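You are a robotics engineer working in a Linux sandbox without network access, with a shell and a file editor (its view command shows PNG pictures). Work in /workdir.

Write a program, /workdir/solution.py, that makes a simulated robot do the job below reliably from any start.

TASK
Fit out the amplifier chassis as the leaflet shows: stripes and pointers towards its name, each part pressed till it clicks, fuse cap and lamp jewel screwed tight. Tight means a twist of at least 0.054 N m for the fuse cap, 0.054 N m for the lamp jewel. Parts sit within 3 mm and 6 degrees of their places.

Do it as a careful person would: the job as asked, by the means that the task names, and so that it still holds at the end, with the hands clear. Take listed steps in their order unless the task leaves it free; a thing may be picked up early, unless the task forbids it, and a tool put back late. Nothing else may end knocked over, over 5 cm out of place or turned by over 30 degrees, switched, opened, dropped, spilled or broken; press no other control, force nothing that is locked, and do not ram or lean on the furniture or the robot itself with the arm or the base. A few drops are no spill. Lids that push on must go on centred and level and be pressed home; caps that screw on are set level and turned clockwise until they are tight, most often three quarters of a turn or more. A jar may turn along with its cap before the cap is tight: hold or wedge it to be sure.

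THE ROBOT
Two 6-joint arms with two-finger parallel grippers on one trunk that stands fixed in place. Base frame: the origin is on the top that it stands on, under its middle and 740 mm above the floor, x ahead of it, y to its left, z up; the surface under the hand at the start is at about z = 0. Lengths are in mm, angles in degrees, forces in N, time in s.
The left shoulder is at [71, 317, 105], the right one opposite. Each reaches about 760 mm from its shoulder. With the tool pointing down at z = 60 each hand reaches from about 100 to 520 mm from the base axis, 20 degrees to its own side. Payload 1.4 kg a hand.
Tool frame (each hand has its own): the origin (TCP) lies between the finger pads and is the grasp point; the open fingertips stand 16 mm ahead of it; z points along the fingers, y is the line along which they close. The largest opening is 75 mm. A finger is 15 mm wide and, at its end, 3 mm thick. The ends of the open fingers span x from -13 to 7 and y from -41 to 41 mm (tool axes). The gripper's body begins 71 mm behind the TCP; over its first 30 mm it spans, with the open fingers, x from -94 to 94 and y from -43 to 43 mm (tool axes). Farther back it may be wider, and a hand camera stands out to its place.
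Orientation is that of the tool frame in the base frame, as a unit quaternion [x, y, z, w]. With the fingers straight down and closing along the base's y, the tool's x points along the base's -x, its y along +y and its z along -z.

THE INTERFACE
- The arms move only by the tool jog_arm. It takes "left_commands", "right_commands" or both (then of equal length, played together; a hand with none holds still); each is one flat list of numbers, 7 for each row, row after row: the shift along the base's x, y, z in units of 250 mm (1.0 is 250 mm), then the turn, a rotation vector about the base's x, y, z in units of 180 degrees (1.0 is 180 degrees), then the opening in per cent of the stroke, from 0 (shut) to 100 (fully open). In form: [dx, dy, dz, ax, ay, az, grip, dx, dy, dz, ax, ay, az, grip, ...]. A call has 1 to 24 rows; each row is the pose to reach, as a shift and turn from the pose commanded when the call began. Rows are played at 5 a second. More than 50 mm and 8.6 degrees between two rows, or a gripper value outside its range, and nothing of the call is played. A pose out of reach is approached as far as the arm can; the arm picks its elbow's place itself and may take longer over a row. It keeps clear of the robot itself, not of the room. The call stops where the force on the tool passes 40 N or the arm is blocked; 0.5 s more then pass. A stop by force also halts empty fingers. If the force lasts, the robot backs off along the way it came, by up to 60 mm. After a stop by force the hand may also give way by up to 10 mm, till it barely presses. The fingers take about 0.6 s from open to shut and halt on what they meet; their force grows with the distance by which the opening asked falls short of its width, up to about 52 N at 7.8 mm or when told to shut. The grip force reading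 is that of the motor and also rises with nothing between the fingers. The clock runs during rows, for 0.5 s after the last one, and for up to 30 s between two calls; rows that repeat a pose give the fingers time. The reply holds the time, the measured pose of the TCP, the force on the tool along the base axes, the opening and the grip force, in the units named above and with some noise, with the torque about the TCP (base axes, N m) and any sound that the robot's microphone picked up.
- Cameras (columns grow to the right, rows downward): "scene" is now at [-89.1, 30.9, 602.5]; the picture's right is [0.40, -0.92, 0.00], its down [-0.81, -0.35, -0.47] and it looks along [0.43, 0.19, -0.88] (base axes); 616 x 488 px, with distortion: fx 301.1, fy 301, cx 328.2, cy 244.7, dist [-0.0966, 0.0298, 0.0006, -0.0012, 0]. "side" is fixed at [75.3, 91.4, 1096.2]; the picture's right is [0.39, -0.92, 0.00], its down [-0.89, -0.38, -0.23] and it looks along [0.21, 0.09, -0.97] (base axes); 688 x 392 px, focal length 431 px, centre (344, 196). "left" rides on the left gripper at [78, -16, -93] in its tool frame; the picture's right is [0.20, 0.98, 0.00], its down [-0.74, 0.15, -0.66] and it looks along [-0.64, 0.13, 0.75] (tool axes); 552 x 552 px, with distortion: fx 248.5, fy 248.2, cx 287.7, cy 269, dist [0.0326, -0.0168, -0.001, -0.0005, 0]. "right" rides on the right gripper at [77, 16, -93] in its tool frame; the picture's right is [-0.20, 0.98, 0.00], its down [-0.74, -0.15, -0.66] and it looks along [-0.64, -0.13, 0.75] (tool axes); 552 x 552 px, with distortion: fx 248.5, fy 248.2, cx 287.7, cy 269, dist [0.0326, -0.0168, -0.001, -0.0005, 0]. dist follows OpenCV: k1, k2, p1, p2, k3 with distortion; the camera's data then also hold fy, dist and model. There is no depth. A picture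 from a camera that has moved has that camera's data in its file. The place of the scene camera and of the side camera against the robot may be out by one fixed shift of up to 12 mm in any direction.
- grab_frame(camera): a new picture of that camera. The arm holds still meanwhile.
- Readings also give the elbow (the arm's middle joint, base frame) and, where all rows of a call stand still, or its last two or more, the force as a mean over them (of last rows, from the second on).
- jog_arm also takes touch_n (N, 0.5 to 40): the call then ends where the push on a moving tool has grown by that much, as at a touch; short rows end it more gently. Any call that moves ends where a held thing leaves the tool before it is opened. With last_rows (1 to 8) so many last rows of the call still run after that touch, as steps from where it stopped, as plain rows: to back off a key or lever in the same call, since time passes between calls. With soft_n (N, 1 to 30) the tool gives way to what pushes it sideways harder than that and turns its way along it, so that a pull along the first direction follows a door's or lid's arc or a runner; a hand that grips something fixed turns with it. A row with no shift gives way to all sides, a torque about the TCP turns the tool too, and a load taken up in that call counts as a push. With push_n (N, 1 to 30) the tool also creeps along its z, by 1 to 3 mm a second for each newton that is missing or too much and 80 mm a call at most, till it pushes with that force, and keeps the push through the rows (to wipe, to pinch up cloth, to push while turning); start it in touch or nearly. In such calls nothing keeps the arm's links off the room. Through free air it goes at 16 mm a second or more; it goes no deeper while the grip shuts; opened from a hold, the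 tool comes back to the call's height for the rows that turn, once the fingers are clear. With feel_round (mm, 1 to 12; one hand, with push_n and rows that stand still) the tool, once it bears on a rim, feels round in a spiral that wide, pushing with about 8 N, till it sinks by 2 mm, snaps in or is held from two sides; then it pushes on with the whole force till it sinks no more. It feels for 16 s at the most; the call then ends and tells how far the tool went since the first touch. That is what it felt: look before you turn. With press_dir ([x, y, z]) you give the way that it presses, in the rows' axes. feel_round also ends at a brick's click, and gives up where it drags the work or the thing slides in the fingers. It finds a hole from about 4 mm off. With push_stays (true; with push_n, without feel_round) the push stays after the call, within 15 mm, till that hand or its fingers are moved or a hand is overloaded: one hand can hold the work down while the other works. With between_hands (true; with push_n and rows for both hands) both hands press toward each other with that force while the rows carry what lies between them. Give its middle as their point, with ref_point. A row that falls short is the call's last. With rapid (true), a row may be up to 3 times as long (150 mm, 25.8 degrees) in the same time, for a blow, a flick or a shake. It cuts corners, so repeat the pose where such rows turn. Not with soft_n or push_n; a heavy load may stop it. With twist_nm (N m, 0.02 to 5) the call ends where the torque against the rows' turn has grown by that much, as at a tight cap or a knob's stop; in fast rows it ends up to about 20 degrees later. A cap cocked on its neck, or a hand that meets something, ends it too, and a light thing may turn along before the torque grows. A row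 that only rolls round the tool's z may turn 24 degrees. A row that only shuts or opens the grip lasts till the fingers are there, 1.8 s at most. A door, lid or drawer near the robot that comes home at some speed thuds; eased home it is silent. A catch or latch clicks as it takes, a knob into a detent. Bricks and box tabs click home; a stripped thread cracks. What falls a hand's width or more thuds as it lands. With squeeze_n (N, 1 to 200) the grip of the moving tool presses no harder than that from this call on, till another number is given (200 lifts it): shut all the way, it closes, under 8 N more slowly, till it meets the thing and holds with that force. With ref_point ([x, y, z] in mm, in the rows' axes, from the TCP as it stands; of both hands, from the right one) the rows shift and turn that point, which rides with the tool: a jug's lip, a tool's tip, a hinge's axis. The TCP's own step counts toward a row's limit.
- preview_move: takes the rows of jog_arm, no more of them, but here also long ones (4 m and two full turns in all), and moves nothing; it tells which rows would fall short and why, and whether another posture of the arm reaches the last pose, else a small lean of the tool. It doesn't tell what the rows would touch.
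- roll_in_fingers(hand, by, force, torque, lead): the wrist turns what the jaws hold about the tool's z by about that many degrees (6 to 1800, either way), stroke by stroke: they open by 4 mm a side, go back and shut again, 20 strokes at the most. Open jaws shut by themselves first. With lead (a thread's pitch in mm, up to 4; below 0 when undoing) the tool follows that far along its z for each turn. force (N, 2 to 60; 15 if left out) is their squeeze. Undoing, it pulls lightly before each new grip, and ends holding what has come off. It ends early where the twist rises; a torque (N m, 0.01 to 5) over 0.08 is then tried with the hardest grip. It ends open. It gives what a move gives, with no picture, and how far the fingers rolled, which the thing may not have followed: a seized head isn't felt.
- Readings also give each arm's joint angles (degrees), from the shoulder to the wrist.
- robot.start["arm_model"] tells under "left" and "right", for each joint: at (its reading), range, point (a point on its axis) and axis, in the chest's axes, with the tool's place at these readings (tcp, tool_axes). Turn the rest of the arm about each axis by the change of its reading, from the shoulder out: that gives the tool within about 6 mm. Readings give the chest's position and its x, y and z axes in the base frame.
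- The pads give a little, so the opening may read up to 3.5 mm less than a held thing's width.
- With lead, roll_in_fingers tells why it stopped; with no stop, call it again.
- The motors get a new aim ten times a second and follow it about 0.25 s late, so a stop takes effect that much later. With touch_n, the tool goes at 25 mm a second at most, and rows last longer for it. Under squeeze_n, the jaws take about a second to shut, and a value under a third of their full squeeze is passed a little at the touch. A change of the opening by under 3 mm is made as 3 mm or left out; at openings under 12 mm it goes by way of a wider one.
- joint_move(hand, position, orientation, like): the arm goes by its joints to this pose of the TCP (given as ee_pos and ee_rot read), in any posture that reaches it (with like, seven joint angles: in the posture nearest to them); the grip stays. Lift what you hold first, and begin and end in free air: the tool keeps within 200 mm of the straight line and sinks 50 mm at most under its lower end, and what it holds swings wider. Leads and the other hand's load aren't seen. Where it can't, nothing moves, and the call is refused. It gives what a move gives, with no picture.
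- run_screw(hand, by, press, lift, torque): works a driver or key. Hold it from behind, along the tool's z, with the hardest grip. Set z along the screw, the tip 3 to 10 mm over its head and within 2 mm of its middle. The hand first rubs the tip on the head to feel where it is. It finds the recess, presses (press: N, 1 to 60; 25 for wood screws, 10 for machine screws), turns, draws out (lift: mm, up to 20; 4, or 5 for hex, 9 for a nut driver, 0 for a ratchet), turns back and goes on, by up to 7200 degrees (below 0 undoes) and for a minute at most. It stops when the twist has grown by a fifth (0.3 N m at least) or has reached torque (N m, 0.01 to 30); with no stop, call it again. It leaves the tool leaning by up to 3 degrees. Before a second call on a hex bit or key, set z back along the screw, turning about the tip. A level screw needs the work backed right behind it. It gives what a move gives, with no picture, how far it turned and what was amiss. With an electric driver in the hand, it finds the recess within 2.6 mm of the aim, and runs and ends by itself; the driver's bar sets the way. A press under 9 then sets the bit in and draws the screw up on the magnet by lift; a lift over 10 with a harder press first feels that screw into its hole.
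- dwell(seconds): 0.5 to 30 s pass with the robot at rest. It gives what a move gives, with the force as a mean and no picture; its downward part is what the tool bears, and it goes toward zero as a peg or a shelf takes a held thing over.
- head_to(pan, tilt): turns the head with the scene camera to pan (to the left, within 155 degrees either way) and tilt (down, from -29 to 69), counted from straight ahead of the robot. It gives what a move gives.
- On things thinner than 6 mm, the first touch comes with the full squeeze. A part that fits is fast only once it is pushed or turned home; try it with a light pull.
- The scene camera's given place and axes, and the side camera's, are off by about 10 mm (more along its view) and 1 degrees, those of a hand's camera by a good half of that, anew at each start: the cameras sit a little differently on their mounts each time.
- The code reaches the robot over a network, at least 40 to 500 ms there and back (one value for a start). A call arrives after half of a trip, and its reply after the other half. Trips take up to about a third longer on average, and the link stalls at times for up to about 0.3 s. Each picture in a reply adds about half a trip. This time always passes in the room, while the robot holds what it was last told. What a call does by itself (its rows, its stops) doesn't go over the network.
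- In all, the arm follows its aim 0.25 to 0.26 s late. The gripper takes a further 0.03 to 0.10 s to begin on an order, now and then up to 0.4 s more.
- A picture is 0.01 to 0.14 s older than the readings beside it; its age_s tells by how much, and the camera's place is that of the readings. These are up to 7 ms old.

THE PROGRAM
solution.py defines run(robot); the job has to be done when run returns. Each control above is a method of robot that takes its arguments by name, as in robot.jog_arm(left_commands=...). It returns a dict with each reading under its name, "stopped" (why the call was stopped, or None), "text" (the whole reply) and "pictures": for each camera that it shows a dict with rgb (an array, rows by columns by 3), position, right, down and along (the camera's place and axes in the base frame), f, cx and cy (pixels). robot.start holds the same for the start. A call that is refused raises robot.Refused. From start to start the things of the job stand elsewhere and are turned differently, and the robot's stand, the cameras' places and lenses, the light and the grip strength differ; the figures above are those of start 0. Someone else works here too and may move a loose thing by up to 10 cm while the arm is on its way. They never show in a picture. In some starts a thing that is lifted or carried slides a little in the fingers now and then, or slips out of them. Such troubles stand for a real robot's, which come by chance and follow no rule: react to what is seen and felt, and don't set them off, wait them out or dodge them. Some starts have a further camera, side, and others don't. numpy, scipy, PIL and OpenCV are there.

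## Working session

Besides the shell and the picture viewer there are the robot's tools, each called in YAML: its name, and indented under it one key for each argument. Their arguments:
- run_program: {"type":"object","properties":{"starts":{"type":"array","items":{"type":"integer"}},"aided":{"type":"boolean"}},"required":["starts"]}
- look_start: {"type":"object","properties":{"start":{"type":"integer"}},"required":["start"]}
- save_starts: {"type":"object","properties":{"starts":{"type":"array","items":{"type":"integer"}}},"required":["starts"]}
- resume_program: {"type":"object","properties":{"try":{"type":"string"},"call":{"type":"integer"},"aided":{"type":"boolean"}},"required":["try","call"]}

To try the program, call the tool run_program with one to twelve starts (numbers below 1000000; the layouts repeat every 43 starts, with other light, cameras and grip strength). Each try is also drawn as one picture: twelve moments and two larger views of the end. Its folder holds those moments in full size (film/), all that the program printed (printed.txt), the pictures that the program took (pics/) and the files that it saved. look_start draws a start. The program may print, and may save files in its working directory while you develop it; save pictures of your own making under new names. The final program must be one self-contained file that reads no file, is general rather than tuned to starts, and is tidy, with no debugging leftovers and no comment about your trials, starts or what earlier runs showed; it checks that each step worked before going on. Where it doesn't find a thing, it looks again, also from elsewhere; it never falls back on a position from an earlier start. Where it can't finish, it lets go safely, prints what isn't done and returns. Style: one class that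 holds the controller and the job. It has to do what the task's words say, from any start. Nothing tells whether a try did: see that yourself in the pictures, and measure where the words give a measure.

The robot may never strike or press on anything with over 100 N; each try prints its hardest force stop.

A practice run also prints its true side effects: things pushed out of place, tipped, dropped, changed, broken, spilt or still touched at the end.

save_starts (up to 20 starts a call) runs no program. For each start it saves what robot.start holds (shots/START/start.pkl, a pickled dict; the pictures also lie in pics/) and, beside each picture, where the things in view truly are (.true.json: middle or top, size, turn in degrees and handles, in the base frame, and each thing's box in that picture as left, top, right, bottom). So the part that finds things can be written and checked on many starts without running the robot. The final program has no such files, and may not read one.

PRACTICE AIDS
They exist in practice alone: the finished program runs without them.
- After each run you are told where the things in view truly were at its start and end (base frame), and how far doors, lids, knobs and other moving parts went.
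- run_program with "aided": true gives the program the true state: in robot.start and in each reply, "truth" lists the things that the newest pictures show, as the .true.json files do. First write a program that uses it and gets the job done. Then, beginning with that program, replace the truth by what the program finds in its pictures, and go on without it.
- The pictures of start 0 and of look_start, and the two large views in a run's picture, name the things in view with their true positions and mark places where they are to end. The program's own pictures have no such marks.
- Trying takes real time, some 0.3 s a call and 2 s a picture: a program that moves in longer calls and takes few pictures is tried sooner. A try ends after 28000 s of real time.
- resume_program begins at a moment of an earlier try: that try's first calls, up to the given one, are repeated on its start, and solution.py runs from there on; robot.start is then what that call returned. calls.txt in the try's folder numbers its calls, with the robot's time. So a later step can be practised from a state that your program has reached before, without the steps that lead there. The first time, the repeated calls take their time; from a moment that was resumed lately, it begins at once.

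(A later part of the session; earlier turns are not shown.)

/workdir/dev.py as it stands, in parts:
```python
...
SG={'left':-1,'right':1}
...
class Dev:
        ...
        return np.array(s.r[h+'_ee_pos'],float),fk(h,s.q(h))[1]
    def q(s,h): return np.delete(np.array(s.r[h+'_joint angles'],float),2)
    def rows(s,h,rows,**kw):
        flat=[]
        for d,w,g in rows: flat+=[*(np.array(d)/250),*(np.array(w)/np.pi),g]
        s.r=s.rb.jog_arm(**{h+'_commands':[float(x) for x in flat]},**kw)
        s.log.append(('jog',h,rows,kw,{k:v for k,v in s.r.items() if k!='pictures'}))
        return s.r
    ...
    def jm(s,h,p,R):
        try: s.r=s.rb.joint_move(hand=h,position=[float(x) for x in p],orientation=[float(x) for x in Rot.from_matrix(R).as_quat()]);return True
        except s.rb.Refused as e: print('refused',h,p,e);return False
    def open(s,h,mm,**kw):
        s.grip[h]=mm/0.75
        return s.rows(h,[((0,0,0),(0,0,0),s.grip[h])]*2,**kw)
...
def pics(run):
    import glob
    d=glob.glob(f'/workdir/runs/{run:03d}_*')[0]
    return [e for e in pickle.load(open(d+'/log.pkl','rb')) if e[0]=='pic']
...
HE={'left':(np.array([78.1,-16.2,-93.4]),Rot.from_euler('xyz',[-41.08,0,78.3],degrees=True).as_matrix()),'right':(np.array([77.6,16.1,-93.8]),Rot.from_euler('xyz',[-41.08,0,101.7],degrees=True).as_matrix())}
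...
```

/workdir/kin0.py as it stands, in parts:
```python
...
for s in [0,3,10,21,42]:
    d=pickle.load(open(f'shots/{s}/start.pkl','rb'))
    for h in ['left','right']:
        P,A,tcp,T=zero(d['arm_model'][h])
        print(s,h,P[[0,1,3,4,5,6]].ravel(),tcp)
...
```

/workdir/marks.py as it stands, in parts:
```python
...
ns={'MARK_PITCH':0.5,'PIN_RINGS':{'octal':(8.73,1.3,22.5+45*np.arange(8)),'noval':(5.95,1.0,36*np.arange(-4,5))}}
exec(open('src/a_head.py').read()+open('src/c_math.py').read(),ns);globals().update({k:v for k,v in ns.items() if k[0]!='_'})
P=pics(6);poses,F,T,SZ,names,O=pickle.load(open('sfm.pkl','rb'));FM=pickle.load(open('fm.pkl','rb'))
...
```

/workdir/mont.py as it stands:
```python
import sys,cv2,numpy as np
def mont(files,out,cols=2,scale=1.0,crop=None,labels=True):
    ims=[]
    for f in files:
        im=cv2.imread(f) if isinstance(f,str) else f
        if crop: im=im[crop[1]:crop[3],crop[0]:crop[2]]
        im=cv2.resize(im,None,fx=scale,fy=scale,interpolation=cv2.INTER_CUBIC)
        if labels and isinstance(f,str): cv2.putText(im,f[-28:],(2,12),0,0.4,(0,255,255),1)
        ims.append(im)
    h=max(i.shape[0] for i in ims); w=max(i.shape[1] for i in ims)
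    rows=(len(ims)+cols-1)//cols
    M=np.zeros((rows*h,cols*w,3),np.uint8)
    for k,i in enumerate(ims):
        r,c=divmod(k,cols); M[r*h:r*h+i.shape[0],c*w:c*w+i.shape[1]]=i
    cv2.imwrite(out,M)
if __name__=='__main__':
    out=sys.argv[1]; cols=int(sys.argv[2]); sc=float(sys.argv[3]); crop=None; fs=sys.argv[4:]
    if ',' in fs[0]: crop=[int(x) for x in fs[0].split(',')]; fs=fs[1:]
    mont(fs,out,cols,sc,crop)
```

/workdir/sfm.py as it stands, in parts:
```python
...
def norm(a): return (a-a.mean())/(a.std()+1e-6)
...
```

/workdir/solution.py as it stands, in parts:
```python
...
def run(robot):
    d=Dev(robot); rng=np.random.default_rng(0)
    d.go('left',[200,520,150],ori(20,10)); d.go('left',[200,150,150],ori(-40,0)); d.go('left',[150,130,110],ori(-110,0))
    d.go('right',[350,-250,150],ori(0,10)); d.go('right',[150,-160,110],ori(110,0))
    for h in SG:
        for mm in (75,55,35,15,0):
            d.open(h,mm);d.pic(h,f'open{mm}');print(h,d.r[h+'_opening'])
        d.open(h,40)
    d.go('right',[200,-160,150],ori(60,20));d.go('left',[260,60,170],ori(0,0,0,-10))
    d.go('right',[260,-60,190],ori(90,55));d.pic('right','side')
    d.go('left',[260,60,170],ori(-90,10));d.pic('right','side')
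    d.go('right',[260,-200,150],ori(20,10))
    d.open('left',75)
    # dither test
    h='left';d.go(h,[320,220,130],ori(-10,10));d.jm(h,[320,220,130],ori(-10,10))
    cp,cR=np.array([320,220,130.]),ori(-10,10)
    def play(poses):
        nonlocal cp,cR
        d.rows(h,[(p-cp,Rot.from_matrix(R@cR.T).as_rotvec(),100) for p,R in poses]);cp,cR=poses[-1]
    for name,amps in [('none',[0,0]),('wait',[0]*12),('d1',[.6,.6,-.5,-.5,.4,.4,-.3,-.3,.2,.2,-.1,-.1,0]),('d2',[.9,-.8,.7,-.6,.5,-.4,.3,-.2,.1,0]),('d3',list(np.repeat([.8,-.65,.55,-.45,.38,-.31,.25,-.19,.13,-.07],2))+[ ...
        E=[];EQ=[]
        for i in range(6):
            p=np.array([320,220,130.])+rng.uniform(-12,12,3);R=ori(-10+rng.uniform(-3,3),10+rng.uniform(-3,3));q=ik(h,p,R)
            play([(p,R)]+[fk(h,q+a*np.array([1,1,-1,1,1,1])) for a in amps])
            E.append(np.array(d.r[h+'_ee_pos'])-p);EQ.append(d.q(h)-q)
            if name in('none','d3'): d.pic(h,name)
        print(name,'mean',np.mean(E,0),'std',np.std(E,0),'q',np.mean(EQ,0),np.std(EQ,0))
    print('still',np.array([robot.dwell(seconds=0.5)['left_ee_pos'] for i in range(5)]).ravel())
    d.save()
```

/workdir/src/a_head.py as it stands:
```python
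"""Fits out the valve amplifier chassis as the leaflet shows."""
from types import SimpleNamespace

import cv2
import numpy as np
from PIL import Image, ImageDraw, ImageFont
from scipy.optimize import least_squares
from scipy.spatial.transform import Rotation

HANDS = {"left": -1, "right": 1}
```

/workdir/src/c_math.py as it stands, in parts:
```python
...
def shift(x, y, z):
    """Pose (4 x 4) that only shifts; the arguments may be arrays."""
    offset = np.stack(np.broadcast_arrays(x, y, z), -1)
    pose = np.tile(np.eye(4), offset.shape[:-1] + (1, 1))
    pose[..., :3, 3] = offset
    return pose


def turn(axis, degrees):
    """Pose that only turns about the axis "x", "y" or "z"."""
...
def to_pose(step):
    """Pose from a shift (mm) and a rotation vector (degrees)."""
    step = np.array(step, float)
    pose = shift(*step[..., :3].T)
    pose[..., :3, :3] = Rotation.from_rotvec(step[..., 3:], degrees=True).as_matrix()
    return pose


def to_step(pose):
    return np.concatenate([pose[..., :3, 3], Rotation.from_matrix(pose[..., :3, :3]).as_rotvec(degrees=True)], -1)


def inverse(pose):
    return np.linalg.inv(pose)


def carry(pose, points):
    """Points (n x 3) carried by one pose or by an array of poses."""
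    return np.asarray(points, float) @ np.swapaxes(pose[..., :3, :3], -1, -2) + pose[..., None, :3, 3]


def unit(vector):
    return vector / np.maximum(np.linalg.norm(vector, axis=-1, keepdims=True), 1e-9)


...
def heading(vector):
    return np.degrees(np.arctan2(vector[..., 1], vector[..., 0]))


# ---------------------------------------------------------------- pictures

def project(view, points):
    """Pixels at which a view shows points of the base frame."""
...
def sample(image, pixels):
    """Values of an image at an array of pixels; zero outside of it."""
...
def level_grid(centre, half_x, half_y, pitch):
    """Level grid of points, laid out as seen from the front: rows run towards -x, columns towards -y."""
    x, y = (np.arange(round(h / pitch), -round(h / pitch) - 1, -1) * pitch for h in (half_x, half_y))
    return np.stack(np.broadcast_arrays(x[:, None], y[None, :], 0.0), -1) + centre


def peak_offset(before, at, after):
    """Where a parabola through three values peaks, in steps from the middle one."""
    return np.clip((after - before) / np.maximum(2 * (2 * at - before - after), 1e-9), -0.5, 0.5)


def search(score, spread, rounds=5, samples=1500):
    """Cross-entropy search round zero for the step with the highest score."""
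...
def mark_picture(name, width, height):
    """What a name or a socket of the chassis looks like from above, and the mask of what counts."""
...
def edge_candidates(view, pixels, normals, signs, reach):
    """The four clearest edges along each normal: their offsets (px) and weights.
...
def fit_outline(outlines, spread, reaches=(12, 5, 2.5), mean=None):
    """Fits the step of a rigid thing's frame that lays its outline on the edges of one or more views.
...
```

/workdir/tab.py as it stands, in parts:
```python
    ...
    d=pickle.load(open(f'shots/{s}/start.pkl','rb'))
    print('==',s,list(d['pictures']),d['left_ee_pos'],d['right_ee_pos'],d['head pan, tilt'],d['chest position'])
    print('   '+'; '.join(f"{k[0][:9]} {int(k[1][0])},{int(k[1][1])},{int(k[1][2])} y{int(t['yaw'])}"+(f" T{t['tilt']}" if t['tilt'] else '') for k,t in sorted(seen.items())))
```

View /workdir/v/a.png

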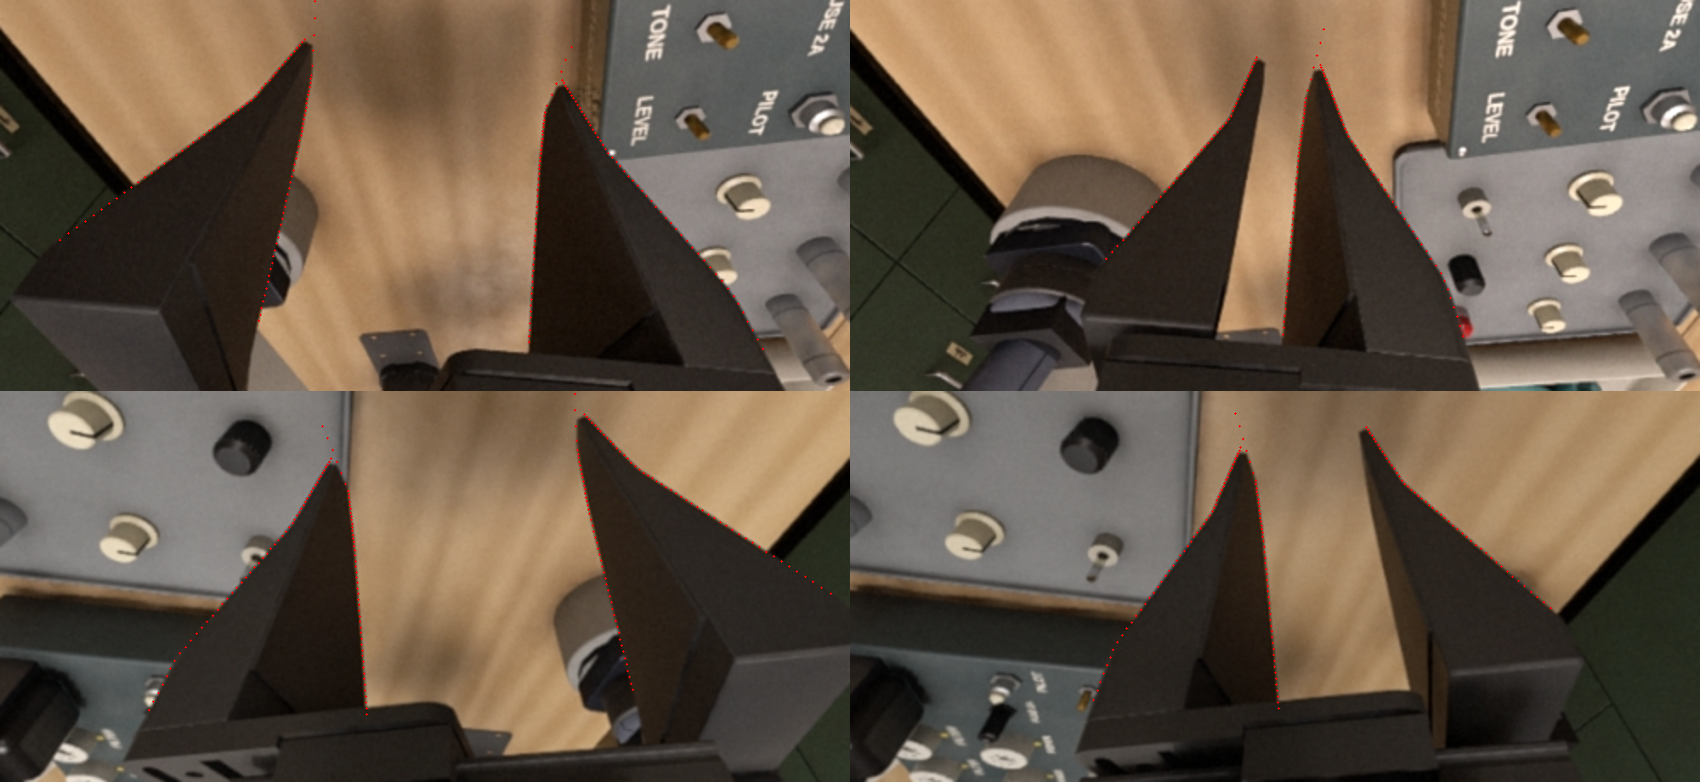

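```bash
cd /workdir; cat > fing.py <<'E'
from dev import *
from mont import mont
from scipy.optimize import least_squares
ns={};exec(open('src/a_head.py').read()+open('src/c_math.py').read(),ns);globals().update({k:v for k,v in ns.items() if k[0]!='_'})
P=pics(7)
def mk(p,h):
    T=np.eye(4);T[:3,:3]=HE[h][1];T[:3,3]=HE[h][0];im=cv2.GaussianBlur(p['rgb'].astype(np.float32),(0,0),0.7)
    return SimpleNamespace(pose=T,dist=p['dist'],focal=np.array([p['f'],p['fy']]),centre=np.array([p['cx'],p['cy']]),rgb=p['rgb'],h=h,gradients=[cv2.Sobel(im,-1,1-k,k,scale=1/8) for k in (0,1)])
L={-1:np.array([(-50,2,-42),(-16.4,0,-2.4),(-3,0,10.5),(5.6,0,13),(6.2,2.4,13),(6.8,8,-14.2),(6.7,25.4,-54.7)]),1:np.array([(-50,2,-42),(-16.4,0,-2.4),(-3,0,10.5),(5.6,0,13),(7.4,2,12),(8,7,-15.1),(8.1,22.1,-51.9),(6.8,23.4,-63)])}
X={k:v.copy() for k,v in L.items()}
def line(k,h,op):
    side=k*-SG[h];V=X[k]*[1,side,1]+[0,side*op/2,0];pts=[];tan=[]
    for j,(a,b,a0,b0) in enumerate(zip(V,V[1:],L[k],L[k][1:])):
        if k==-1 and op<50 and j<3: continue
        n=max(3,int(np.linalg.norm(np.subtract(b0,a0))/2));f=((np.arange(n)+.5)/n)[:,None];pts.append(a+(b-a)*f);tan.append(np.tile(unit(b-a),(n,1)))
    return np.concatenate(pts),np.concatenate(tan)*side
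D=[(mk(P[i][3],P[i][1]),P[i][4][P[i][1]+'_opening'],P[i][1],i//5) for i in (0,1,2,3,5,6,7,8)]
for s in range(1,43):
    for h in SG: D.append((mk(pickle.load(open(f'shots/{s}/start.pkl','rb'))['pictures'][h],h),74.9,h,len(D)-6))
N=D[-1][3]+1;M=np.zeros((N,6));SP=np.array([4,4,4,.6,.6,.6])
def outl(v,op,h,m,step):
    a=[line(k,h,op) for k in L];pts=np.concatenate([x[0] for x in a]);return (v,to_pose(m)@to_pose(step),pts,np.concatenate([x[1] for x in a]),np.ones(len(pts)))
for n in range(N): M[n]=fit_outline(lambda s:[outl(v,op,h,np.zeros(6),s) for v,op,h,k in D if k==n],SP,(24,8,3))[0]
for it in range(5):
    OB=[]
    for v,op,h,k in D:
        _,fr,pts,tan,sg=outl(v,op,h,M[k],np.zeros(6));px=project(v,carry(fr,pts));n=unit(project(v,carry(fr,pts+.1*tan))-px)[:,::-1]*[1,-1]
        off,w=edge_candidates(v,px,n,sg,2);OB.append((px+n*off[:,:1],n,w[:,0]*(3 if k<2 else 1)))
    def rr(j,m):
        v,op,h,k=D[j];e,n,w=OB[j];_,fr,pts,_,_=outl(v,op,h,m,np.zeros(6));return ((project(v,carry(fr,pts))-e)*n).sum(1)*w
    x=np.concatenate([X[k].ravel() for k in L]);x0=np.concatenate([L[k].ravel() for k in L]);nx=len(x)
    def setx(x): X[-1]=x[:21].reshape(-1,3);X[1]=x[21:].reshape(-1,3)
    H=np.zeros((nx+6*N,)*2);g=np.zeros(len(H));al=[]
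    for j,(v,op,h,k) in enumerate(D):
        setx(x);r=rr(j,M[k]);J=[(rr(j,M[k]+e*.01)-r)/.01 for e in np.eye(6)];JX=[]
        for e in np.eye(nx): setx(x+e*.01);JX.append((rr(j,M[k])-r)/.01)
        J=np.array(JX+J).T;w=1/(1+(r/.4)**2);ix=np.r_[:nx,nx+6*k:nx+6*k+6];H[np.ix_(ix,ix)]+=J.T*w@J;g[ix]+=J.T@(w*r);al+=list(r)
    pw=np.tile([1.,1,1],15)*0.3;pw[[4,7,10,25,28,31]]=1e4;pw=np.r_[pw,np.tile(SP**-2.,N)]
    dx=-np.linalg.solve(H+np.diag(pw),g+pw*np.r_[x-x0,M.ravel()]);setx(x+dx[:nx]);M+=dx[nx:].reshape(-1,6);print(np.median(np.abs(al)),M[:2].ravel())
for k in L: print(k,X[k].round(1).tolist())
print(M[2::2].mean(0),M[3::2].mean(0),M.std(0))
ims=[]
for v,op,h,k in [D[0],D[3],D[20],D[31]]:
    _,fr,pts,_,_=outl(v,op,h,M[k],np.zeros(6));im=cv2.resize(v.rgb[200:400,60:490,::-1],None,fx=2,fy=2)
    for u in project(v,carry(fr,pts)): cv2.circle(im,np.round(((u-[60,200]+.5)*2-.5)).astype(int),1,(0,0,255),-1)
    ims.append(im)
mont(ims,'v/a.png',2,0.85)
E
time python3 fing.py
```

```text
0.21328967641721192 [ 0.5  -1.26 -0.18  0.15  0.46 -0.2   0.97  5.69  4.51 -0.01  0.27 -0.54]
0.0725176358717752 [ 0.5  -1.26 -0.15  0.12  0.44 -0.22  0.96  5.69  4.56  0.    0.25 -0.54]
0.0653576282947359 [ 0.5  -1.26 -0.13  0.12  0.43 -0.21  0.95  5.7   4.58 -0.    0.25 -0.55]
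0.0648237683304401 [ 0.49 -1.26 -0.13  0.12  0.43 -0.2   0.95  5.7   4.59 -0.    0.25 -0.55]
0.06483381940180341 [ 0.49 -1.26 -0.12  0.12  0.43 -0.2   0.94  5.7   4.59 -0.    0.25 -0.56]
-1 [[-51.1, 2.5, -40.9], [-15.2, 0.0, -2.0], [-2.6, -0.0, 12.2], [7.7, 0.0, 12.0], [7.3, 2.9, 13.8], [7.6, 7.8, -14.2], [7.4, 25.0, -54.9]]
1 [[-51.6, 2.4, -40.5], [-15.8, 0.0, -1.0], [-3.3, 0.0, 13.0], [6.9, 0.0, 13.1], [7.9, 2.4, 13.0], [7.9, 7.3, -14.2], [7.8, 22.6, -50.8], [6.5, 24.4, -62.8]]
[ 0.7  -0.69  0.89  0.1  -0.03  0.1 ] [-0.13 -0.53  0.3   0.08  0.02  0.08] [4.39 3.67 5.43 0.27 0.3  0.28]
real	0m10.651s
user	0m12.623s
sys	0m0.879s
```

View /workdir/v/a.png

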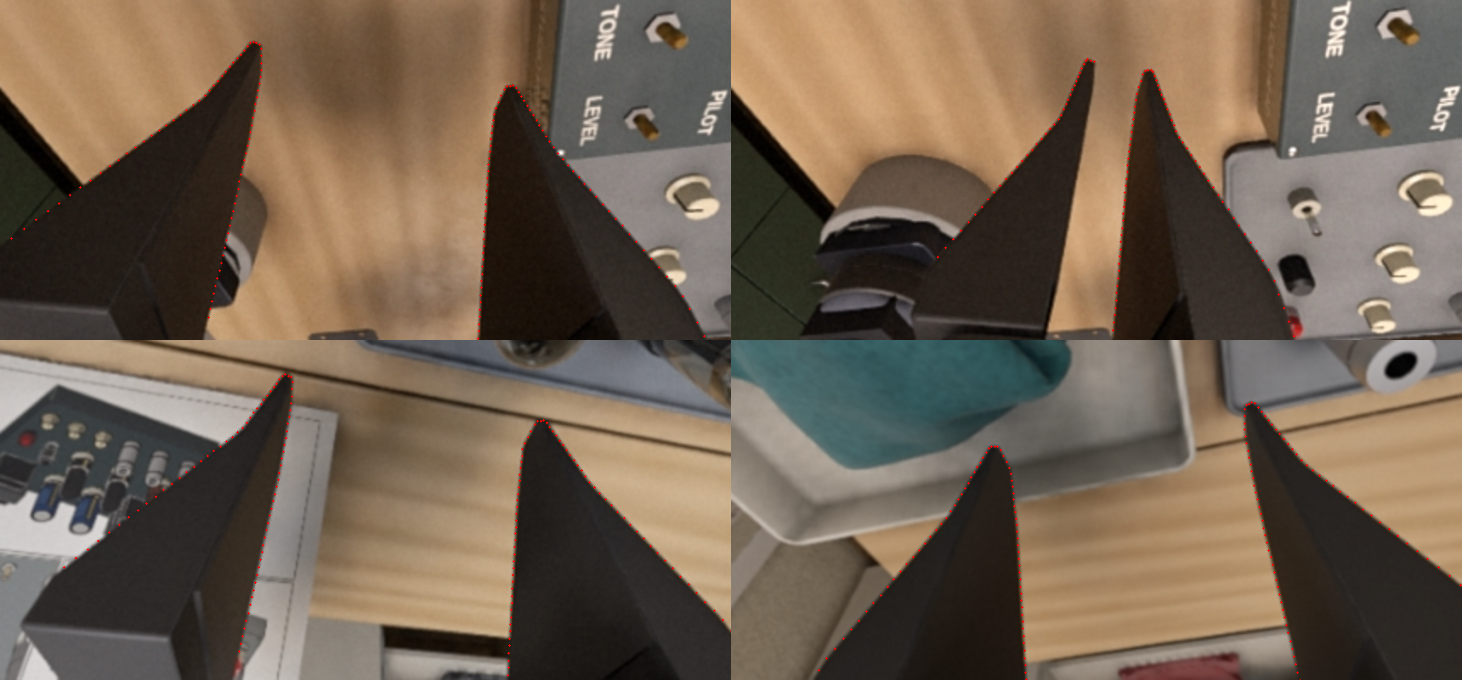

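```bash
cd /workdir; cat > src/b_const.py <<'E'
# ---------------------------------------------------------------- the robot (mm, degrees)

OPEN = 75.0
TCP_OFFSET = (44.0, 0.0, 166.3)
# Calibration of an arm: six joint offsets, the step from the camera's nominal tool frame to the
# true one, and how far joints 2 to 5 sag for each metre of lever that the hand's weight has.
CALIBRATION_MEAN = np.array([0.0] * 12 + [0.8, 1.8, 6.0, 3.5])
CALIBRATION_SPREAD = np.array([2.0] * 6 + [5.0] * 3 + [0.6] * 3 + [1.0, 1.5, 3.0, 3.0])
# What the calibration leaves unexplained at the TCP, mostly play in the joints.
WOBBLE = np.array([0.6, 0.6, 0.4, 0.2, 0.2, 0.2])
# A fading shake of all joints leaves them in the middle of their friction.
SHAKE = np.outer([0.6, 0.6, -0.5, -0.5, 0.4, 0.4, -0.3, -0.3, 0.2, 0.2, -0.1, -0.1, 0, 0], [1, 1, -1, 1, 1, 1])
# Outline of the finger on the camera's side and of the other one: tool x, depth behind the pad, tool z.
FINGER_OUTLINES = (
    np.array([(-51.1, 2.5, -40.9), (-15.2, 0, -2), (-2.6, 0, 12.2), (7.7, 0, 12), (7.3, 2.9, 13.8),
              (7.6, 7.8, -14.2), (7.4, 25, -54.9)]),
    np.array([(-51.6, 2.4, -40.5), (-15.8, 0, -1), (-3.3, 0, 13), (6.9, 0, 13.1), (7.9, 2.4, 13),
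              (7.9, 7.3, -14.2), (7.8, 22.6, -50.8), (6.5, 24.4, -62.8)]))
FINGER_ROOT = np.array([(8, 0, -20), (8, 4, -66), (8, 27, -66), (-60, 3, -60)])

# ---------------------------------------------------------------- the chassis (origin: middle of its top)

CHASSIS_TOP = 50.0
MARK_PITCH = 0.5
# Pin holes of a socket: radius of their ring, radius of a hole, their angles.
PIN_RINGS = {"octal": (8.73, 1.3, 22.5 + 45 * np.arange(8)), "noval": (5.95, 1.0, 36 * np.arange(-4, 5))}
# Names and sockets that a camera finds its place by: what, where, width, height.
MARKS = (
    ("FILTER", (43.0, 31.27, 0), 30.7, 6.6), ("FILTER", (43.0, -30.7, 0), 30.7, 6.6),
    ("RECT", (-28.92, 107.6, 0), 23.6, 6.3), ("POWER", (-28.83, 40.05, 0), 31.2, 6.2),
    ("POWER", (-28.83, -27.9, 0), 31.2, 6.2), ("FUSE 2A", (-24.85, -83.02, 0), 31.0, 5.6),
    ("PILOT", (-36.9, -128.2, 0), 25.6, 6.4), ("PRE 1", (-91.03, 122.76, 0), 25.8, 6.5),
    ("PRE 2", (-90.87, 70.04, 0), 25.4, 6.5), ("PRE 3", (-90.9, 17.9, 0), 25.0, 6.4),
    ("GAIN", (-90.9, -31.7, 0), 21.2, 6.2), ("TONE", (-90.85, -77.45, 0), 23.8, 6.4),
    ("LEVEL", (-90.87, -123.9, 0), 29.0, 6.6),
    *(("octal", (x, y, 14), 22, 21) for x, y in ((72, 31), (72, -31), (0, 108), (0, 40), (0, -28))),
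    *(("noval", (-70, y, 11), 17, 16) for y in (122, 70, 18)))
E
cat > src/d_class.py <<'E'

class AmplifierFitter:
    """The controller of both arms and the job that they do."""

    def __init__(self, robot):
        self.robot = robot
        self.reply = robot.start
        self.base, self.limits, self.mount = {}, {}, {}
        for hand in HANDS:
            model = robot.start["arm_model"][hand]
            self.base[hand] = np.add(robot.start["chest position"], [*model["point"][0][:2], model["point"][1][2]])
            self.limits[hand] = np.delete(model["range"], 2, 0).T
        self.read = {hand: self.read_pose(hand) for hand in HANDS}
        self.aim = dict(self.read)
        self.opening = dict.fromkeys(HANDS, OPEN)
        self.calibration = {hand: CALIBRATION_MEAN.copy() for hand in HANDS}
        self.finger_fix = {}
        self.fixes = []
        self.chassis = None
        self.mark_pictures = [mark_picture(name, width, height) for name, _, width, height in MARKS]
        self.parts = []
        self.held = dict.fromkeys(HANDS)

    # ------------------------------------------------------------ kinematics

    def links(self, hand, joints):
        """Frames of shoulder, elbow, wrist pitch, wrist yaw and tool for joint angles (... x 6)."""
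        side = HANDS[hand]
        q = np.moveaxis(joints, -1, 0)
        shoulder = shift(*self.base[hand]) @ turn("z", side * q[0]) @ shift(20, 0, 0) @ turn("y", q[1])
        elbow = shoulder @ shift(0, 0, 264) @ turn("y", q[2])
        pitch = elbow @ shift(-60, 0, 245) @ turn("y", q[3])
        yaw = pitch @ shift(0, 0, 74) @ turn("x", side * (q[4] - 90))
        return shoulder, elbow, pitch, yaw, yaw @ turn("z", side * q[5]) @ shift(*TCP_OFFSET)

    def solve(self, hand, tool):
        """Joint angles at which an ideal arm has this tool pose; NaN where it is too far away."""
        side = HANDS[hand]
        wrist = tool[..., :3, 3] - tool[..., :3, :3] @ TCP_OFFSET - self.base[hand]
        swing = heading(wrist)
        local = turn("z", -swing) @ tool
        pitch = np.arctan2(local[..., 0, 2], local[..., 2, 2]) % (2 * np.pi)
        out = np.hypot(wrist[..., 0], wrist[..., 1]) - 20 - 74 * np.sin(pitch)
        up = wrist[..., 2] - 74 * np.cos(pitch)
        forearm = np.hypot(60, 245)
        cosine = (out ** 2 + up ** 2 - 264 ** 2 - forearm ** 2) / (2 * 264 * forearm)
        bend = np.arccos(np.where(np.abs(cosine) < 1, cosine, np.nan))
        shoulder = np.arctan2(out, up) - np.arctan2(forearm * np.sin(bend), 264 + forearm * cosine)
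        elbow = bend + np.arctan2(60, 245)
        yaw = np.pi / 2 - side * np.arcsin(np.clip(local[..., 1, 2], -1, 1))
        roll = side * np.arctan2(local[..., 1, 0], local[..., 1, 1])
        return np.degrees(np.stack([side * np.radians(swing), shoulder, elbow, pitch - shoulder - elbow, yaw, roll], -1))

    def joint_errors(self, hand, joints, calibration):
        """By how much the joints truly stand beyond what they read."""
        shoulder, elbow, pitch, yaw, tool = self.links(hand, joints)
        weight = carry(tool, [(-44, 0, -86)])[..., 0, :]
        errors = np.zeros(joints.shape) + calibration[:6]
        for k, (frame, axis) in enumerate(((shoulder, 1), (elbow, 1), (pitch, 1), (yaw, 0))):
            lever = (np.cross(weight - frame[..., :3, 3], [0, 0, -1e-3]) * frame[..., :3, axis]).sum(-1)
            errors[..., k + 1] += calibration[12 + k] * lever * (HANDS[hand] if axis == 0 else 1)
        return errors

    def true_tool(self, hand, joints, calibration=None):
        calibration = self.calibration[hand] if calibration is None else calibration
        return self.links(hand, joints + self.joint_errors(hand, joints, calibration))[-1]

    def joints_for(self, hand, tool):
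        """Joint readings at which the tool truly has this pose."""
        ideal = self.solve(hand, tool)
        joints = ideal - self.calibration[hand][:6]
        for _ in range(2):
            joints = ideal - self.joint_errors(hand, joints, self.calibration[hand])
        return joints

    def joint_room(self, hand, joints):
        """Degrees to the nearest end of a joint; a nearly straight elbow counts as one."""
        low, high = self.limits[hand]
        room = np.minimum(np.minimum(joints - low, high - joints).min(-1), (joints[..., 2] - 30) / 2)
        return np.nan_to_num(room, nan=-99.0)

    def joints(self, hand):
        return self.solve(hand, self.read[hand])

    def tool(self, hand):
        return self.true_tool(hand, self.joints(hand))

    def camera_mount(self, hand, calibration=None):
        calibration = self.calibration[hand] if calibration is None else calibration
        return inverse(to_pose(calibration[6:12])) @ self.mount[hand]

    # ------------------------------------------------------------ moving

    def read_pose(self, hand):
        pose = self.links(hand, np.delete(self.reply[hand + "_joint angles"], 2))[-1]
        pose[:3, 3] = self.reply[hand + "_ee_pos"]
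        return pose

    def take_reply(self, reply):
        self.reply = reply
        self.read = {hand: self.read_pose(hand) for hand in HANDS}
        return reply

    def play(self, hand, joints, **options):
        """Plays rows of joint readings. Returns why the arm stopped early, or None."""
        poses = self.links(hand, np.array(joints))[-1]
        for first in range(0, len(poses), 24):
            rows, aim = poses[first:first + 24], self.aim[hand]
            turns = Rotation.from_matrix(rows[:, :3, :3] @ aim[:3, :3].T).as_rotvec() / np.pi
            grip = np.full((len(rows), 1), 100 * self.opening[hand] / OPEN)
            commands = np.hstack([(rows[:, :3, 3] - aim[:3, 3]) / 250, turns, grip]).ravel().tolist()
            reply = self.take_reply(self.robot.jog_arm(**{hand + "_commands": commands}, **options))
            lost = reply["stopped"] or "push_n" in options
            self.aim[hand] = self.read[hand] if lost else rows[-1]
            if reply["stopped"]:
                return reply["stopped"]
        return None

    def aimed_joints(self, hand):
        """The joint angles that the arm is told to hold; those it reads if the two have drifted apart."""
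        gap = to_step(inverse(self.aim[hand]) @ self.read[hand])
        if np.linalg.norm(gap[:3]) > 4 or np.linalg.norm(gap[3:]) > 2:
            self.aim[hand] = self.read[hand]
        return self.solve(hand, self.aim[hand])

    def spaced(self, hand, path, stride):
        """Rows along a path of joint angles that are at most a stride (mm) and 7 degrees apart and ease in and out."""
        fine = np.concatenate([np.linspace(a, b, 40, endpoint=False) for a, b in zip(path, path[1:])] + [path[-1:]])
        poses = self.links(hand, fine)[-1]
        steps = to_step(inverse(poses[:-1]) @ poses[1:])
        cost = np.maximum(np.linalg.norm(steps[:, :3], axis=1) / stride, np.linalg.norm(steps[:, 3:], axis=1) / 7)
        cost = np.concatenate([[0], np.cumsum(cost + 1e-9)])
        ease = np.minimum(1, np.minimum(np.arange(1, 200), 3) / 3)
        count = int(np.ceil(cost[-1])) + 2
        pace = np.minimum(ease[:count], ease[:count][::-1]) if count < 200 else np.ones(count)
        marks = np.cumsum(pace) / pace.sum() * cost[-1]
        return np.stack([np.interp(marks, cost, column) for column in fine.T], 1)

    def straight(self, hand, start, goal):
        """Joint readings along the straight line between two true tool poses."""
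        step = to_step(inverse(start) @ goal)
        return self.joints_for(hand, start @ to_pose(np.linspace(0, 1, 7)[:, None] * step))

    def follow(self, hand, path, stride=30, **options):
        path = np.vstack([self.aimed_joints(hand), path])
        rows = self.spaced(hand, path, stride)
        return self.play(hand, [*rows, rows[-1]], **options)

    def glide(self, hand, goal, stride=15, **options):
        """Moves the tool straight to a true pose."""
        start = self.true_tool(hand, self.aimed_joints(hand))
        return self.follow(hand, self.straight(hand, start, goal)[1:], stride, **options)

    def settle(self, hand, goal, tolerance=0.45, tries=3):
        """Brings the tool exactly to a true pose close by, shaking off the joints' friction."""
        joints = self.joints_for(hand, goal)
        for _ in range(tries):
            stopped = self.play(hand, joints + SHAKE)
            if stopped:
                return stopped
            miss = np.linalg.norm((self.read[hand] - self.aim[hand])[:3, 3])
            gap = to_step(inverse(self.aim[hand]) @ self.read[hand])
            self.aim[hand] = self.aim[hand] @ to_pose(gap * (1 if miss > 1 else 0.6))
            if miss < tolerance:
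                break
        return None

    def set_opening(self, hand, opening, **options):
        self.opening[hand] = float(np.clip(opening, 0, OPEN))
        self.play(hand, [self.solve(hand, self.aim[hand])] * 3, **options)
        return self.reply[hand + "_opening"]

    # ------------------------------------------------------------ seeing

    def make_view(self, picture):
        axes = Rotation.from_matrix(np.array([picture["right"], picture["down"], picture["along"]]).T)
        pose = shift(*picture["position"])
        pose[:3, :3] = axes.as_matrix()
        rgb = np.asarray(picture["rgb"], np.float32)
        smooth = cv2.GaussianBlur(rgb, (0, 0), 0.7)
        return SimpleNamespace(
            pose=pose, rgb=rgb, grey=rgb.mean(2), free=np.ones(rgb.shape[:2], np.float32), marks=0,
            gradients=[cv2.Sobel(smooth, -1, 1 - k, k, scale=1 / 8) for k in (0, 1)],
            focal=np.array([picture["f"], picture.get("fy", picture["f"])]),
            centre=np.array([picture["cx"], picture["cy"]]), dist=picture.get("dist", np.zeros(5)))

    def grab(self, camera):
        return self.make_view(self.robot.grab_frame(camera=camera)["pictures"][camera])

    def hand_view(self, hand):
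        """A picture from a hand's camera, placed by the arm's readings and calibration."""
        view = self.grab(hand)
        self.mount.setdefault(hand, inverse(self.read[hand]) @ view.pose)
        self.read[hand] = view.pose @ inverse(self.mount[hand])
        view.hand, view.joints, view.opening = hand, self.joints(hand), self.reply[hand + "_opening"]
        self.place_view(view)
        return view

    def place_view(self, view):
        view.tool = self.true_tool(view.hand, view.joints)
        view.pose = view.tool @ self.camera_mount(view.hand)
        self.mask_gripper(view)

    def finger_lines(self, hand, opening):
        for outline, side in zip(FINGER_OUTLINES, (HANDS[hand], -HANDS[hand])):
            yield side, (outline + [0, opening / 2, 0]) * [1, side, 1]

    def mask_gripper(self, view):
        """Marks the pixels that the gripper leaves free."""
        view.free[:] = 1
        for side, line in self.finger_lines(view.hand, view.opening):
            root = (FINGER_ROOT + [0, view.opening / 2, 0]) * [1, side, 1]
            for corners in (line[1:6], np.vstack([line[:2], line[5:], root])):
                pixels = np.round(project(view, carry(view.tool, corners))).astype(np.int32)
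                cv2.fillConvexPoly(view.free, cv2.convexHull(pixels), 0)
        body = [(x, y, z) for x in (10, -60) for y in (-65, 65) for z in (-66, -130)]
        cv2.fillConvexPoly(view.free, cv2.convexHull(np.round(project(view, carry(view.tool, body))).astype(np.int32)), 0)
        view.free = cv2.erode(view.free, np.ones((5, 5)), borderValue=0)

    def fit_fingers(self, hand, views):
        """Finds from the open fingers' outline how the camera truly sits on the hand."""
        points, tangents = [], []
        for side, line in self.finger_lines(hand, views[0].opening):
            for a, b in zip(line, line[1:]):
                count = max(3, int(np.linalg.norm(b - a) / 2))
                points += list(a + (b - a) * (np.arange(count)[:, None] + 0.5) / count)
                tangents += [unit(b - a) * side] * count
        points, tangents = np.array(points), np.array(tangents)
        nominal = inverse(self.mount[hand])
        step, information, support = fit_outline(
            lambda step: [(view, view.pose @ nominal @ to_pose(step), points, tangents, np.ones(len(points)))
                          for view in views], CALIBRATION_SPREAD[6:12], (30, 12, 4, 2.5))
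        if support > 0.45:
            self.finger_fix[hand] = step, np.linalg.cholesky(information / len(views) + 1e-6 * np.eye(6)).T
        return support

    def mark_scores(self, view, reach):
        """For each mark in sight: its place and how well the picture matches it at shifts of up to a reach."""
        for (_, place, width, height), (picture, mask) in zip(MARKS, self.mark_pictures):
            area = carry(self.chassis, level_grid(place, height / 2 + 1.5, width / 2 + 1, 3).reshape(-1, 3))
            if not self.in_sight(view, area).all():
                continue
            half_x, half_y = (np.array(picture.shape) // 2 + round(reach / MARK_PITCH)) * MARK_PITCH
            patch = sample(view.grey, project(view, carry(self.chassis, level_grid(place, half_x, half_y, MARK_PITCH))))
            scores = cv2.matchTemplate(patch, picture, cv2.TM_CCOEFF_NORMED, mask=mask)
            yield np.array(place, float), np.nan_to_num(scores, posinf=0, neginf=0).clip(-1, 1)

    def in_sight(self, view, points):
        return sample(view.free, project(view, points)) > 0.99

    def sight_chassis(self, view, spread):
        """Turns and shifts a view roughly to where it must be to show the marks as it does."""
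        reach = 3 * spread[0] + 12 * spread[3]
        found = list(self.mark_scores(view, reach))
        if len(found) < 4:
            return
        places = np.array([place for place, _ in found])
        tables = [cv2.GaussianBlur(cv2.dilate(scores.clip(0.3) ** 2, np.ones((5, 5))), (0, 0), 2) for _, scores in found]
        eye = inverse(self.chassis) @ view.pose

        def score(steps):
            rays = carry(eye @ inverse(to_pose(steps)) @ inverse(eye), places) - eye[:3, 3]
            gaps = eye[:3, 3] + rays * ((places[:, 2] - eye[2, 3]) / rays[..., 2])[..., None] - places
            cells = (reach - gaps[..., 1::-1]) / MARK_PITCH
            return sum(sample(table, cells[:, k]) for k, table in enumerate(tables))

        view.pose = view.pose @ to_pose(search(score, spread, 8, 12000))
        view.tool = view.pose @ inverse(self.camera_mount(view.hand))

    def fix_view(self, view, spread=WOBBLE, reach=3.0):
        """Places a view exactly by the chassis' marks. Returns the information that they give on the tool's pose."""
        places, pixels = [], []
        for place, scores in self.mark_scores(view, reach):
            row, column = np.unravel_index(scores.argmax(), scores.shape)
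            if scores[row, column] > 0.7 and 0 < row < len(scores) - 1 and 0 < column < len(scores) - 1:
                cell = np.array([row + peak_offset(*scores[row - 1:row + 2, column]),
                                 column + peak_offset(*scores[row, column - 1:column + 2])])
                places.append(place)
                pixels.append(project(view, carry(self.chassis, [place + [*(reach - cell * MARK_PITCH), 0]]))[0])
        view.marks = 0
        if not places:
            return None
        points, start, mount = carry(self.chassis, places), view.tool, self.camera_mount(view.hand)

        def misses(step):
            view.tool = start @ to_pose(step)
            view.pose = view.tool @ mount
            return (project(view, points) - pixels).ravel() / 0.15

        step, weights = np.zeros(6), np.ones(2 * len(points))
        for scale in (30, 10, 4, 2, 2):
            gaps = misses(step)
            slopes = np.array([misses(step + 0.01 * e) - gaps for e in np.eye(6)]).T / 0.01
            weights = np.repeat(1 / (1 + (gaps.reshape(-1, 2) ** 2).sum(1) / scale ** 2), 2)
            information = slopes.T * weights @ slopes
            step -= np.linalg.solve(information + np.diag(spread ** -2.0), slopes.T @ (weights * gaps) + step / spread ** 2)
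        view.marks = int((np.linalg.norm(misses(step).reshape(-1, 2), axis=1) < 4).sum())
        return information

    def note_fix(self, view, information):
        covariance = np.linalg.inv(information + 1e-4 * np.eye(6)) + np.diag(WOBBLE ** 2)
        self.fixes.append((view.hand, view.joints, inverse(self.chassis) @ view.pose,
                           np.linalg.cholesky(np.linalg.inv(covariance)).T))

    def calibrate(self):
        """Fits both arms' errors and the chassis' place to all the views that were placed by its marks."""
        start = np.array([*self.chassis[:2, 3], heading(self.chassis[:2, 0])])

        def misses(x):
            self.chassis = shift(x[0], x[1], CHASSIS_TOP) @ turn("z", x[2])
            rows = [(x[:3] - start) / [20, 20, 3]]
            for hand, calibration in zip(HANDS, x[3:].reshape(2, -1)):
                self.calibration[hand] = calibration.copy()
                rows.append((calibration - CALIBRATION_MEAN) / CALIBRATION_SPREAD)
                if hand in self.finger_fix:
                    step, root = self.finger_fix[hand]
                    rows.append(root @ (calibration[6:12] - step))
                fixes = [fix[1:] for fix in self.fixes if fix[0] == hand]
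                if fixes:
                    joints, seen, roots = map(np.array, zip(*fixes))
                    tools = self.chassis @ seen @ inverse(self.camera_mount(hand))
                    gaps = to_step(inverse(self.true_tool(hand, joints)) @ tools)
                    rows.append(np.einsum("nij,nj->ni", roots, gaps).ravel())
            return np.concatenate(rows)

        guess = np.concatenate([start, *self.calibration.values()])
        return misses(least_squares(misses, guess, loss="soft_l1", f_scale=2.0, max_nfev=20).x)

    def find_chassis(self, view):
        """The chassis' rough pose in a picture of the scene camera, and how well it matches."""
        pitch = 3.0
        lifted = CHASSIS_TOP + 8
        grid = level_grid((330, 0, lifted), 330, 720, pitch)
        ground = sample(view.rgb, project(view, grid)).min(2)
        ground = np.log(ground + 20) - cv2.GaussianBlur(np.log(ground + 20), (0, 0), 8)
        plan = level_grid(0, 114, 150, pitch)
        best = (-1, None)
        for yaw in range(-44, 45, 2):
            local = carry(turn("z", -yaw), plan)
            drawn = np.zeros(plan.shape[:2], np.float32)
            for name, place, width, height in MARKS:
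                gap = local[..., :2] - place[:2]
                if name in PIN_RINGS:
                    drawn += np.linalg.norm(gap, axis=-1) < width * 0.8
                else:
                    drawn += 0.4 * (np.abs(gap) < (height / 2, width / 2)).all(-1)
            drawn = cv2.GaussianBlur(drawn, (0, 0), 1) - cv2.GaussianBlur(drawn, (0, 0), 8)
            _, score, _, (column, row) = cv2.minMaxLoc(cv2.matchTemplate(ground, drawn, cv2.TM_CCOEFF_NORMED))
            if score > best[0]:
                x, y, _ = grid[row + len(plan) // 2, column + plan.shape[1] // 2]
                best = (score, shift(x, y, CHASSIS_TOP) @ turn("z", yaw))
        return best
E
cat > build.py <<'E'
import glob,sys
src=''.join(open(f).read() for f in sorted(glob.glob('/workdir/src/[a-y]_*.py')))
open('/workdir/core.py','w').write(src)
if len(sys.argv)>1 and sys.argv[1]=='final': open('/workdir/solution.py','w').write(src+open('/workdir/src/z_run.py').read())
E
python3 build.py; cat > t1.py <<'E'
from core import *
import pickle,json,glob,time
np.set_printoptions(precision=2,suppress=True,linewidth=170)
o=[]
for s in range(43):
    d=pickle.load(open(f'shots/{s}/start.pkl','rb'));A=AmplifierFitter(SimpleNamespace(start=d))
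    th=[t for f in glob.glob(f'shots/{s}/pics/*.true.json') for t in json.load(open(f))['things'] if t['name']=='control knob']
    kx,ky=th[0]['centre'][0],max(t['centre'][1] for t in th)
    sc,T=A.find_chassis(A.make_view(d['pictures']['scene']))
    o.append(f"{s}: {sc:.2f} {T[0,3]-kx:.0f},{T[1,3]-ky-230:.0f},{heading(T[:2,0]):.0f}")
print(' | '.join(o))
E
time python3 t1.py
```

```text
0: 0.58 -7,-2,0 | 1: 0.51 11,11,2 | 2: 0.57 -1,17,0 | 3: 0.86 100,-817,6 | 4: 0.51 5,25,0 | 5: 0.55 5,7,0 | 6: 0.41 38,3,-2 | 7: 0.50 10,14,0 | 8: 0.51 -13,1,0 | 9: 0.52 13,-9,0 | 10: 0.42 5,3,0 | 11: 0.49 -1,-7,2 | 12: 0.54 -10,-2,0 | 13: 0.49 17,14,0 | 14: 0.51 11,3,0 | 15: 0.42 23,-3,0 | 16: 0.61 1,4,0 | 17: 0.50 29,-5,0 | 18: 0.47 26,10,2 | 19: 0.52 20,-17,0 | 20: 0.48 8,-6,-2 | 21: 0.51 13,7,2 | 22: 0.47 16,21,2 | 23: 0.48 26,7,-2 | 24: 0.50 7,-1,2 | 25: 0.49 -10,-17,0 | 26: 0.51 26,3,2 | 27: 0.51 -10,-2,0 | 28: 0.54 8,12,2 | 29: 0.53 7,9,0 | 30: 0.52 11,-4,0 | 31: 0.52 2,-6,0 | 32: 0.49 -4,-12,0 | 33: 0.51 -4,4,-2 | 34: 0.54 -1,5,2 | 35: 0.50 10,3,-2 | 36: 0.51 5,2,0 | 37: 0.51 1,-2,2 | 38: 0.49 8,-4,0 | 39: 0.54 8,16,0 | 40: 0.50 11,15,2 | 41: 0.51 -1,15,0 | 42: 0.45 26,-1,2
real	0m11.774s
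user	0m11.640s
sys	0m0.332s
```

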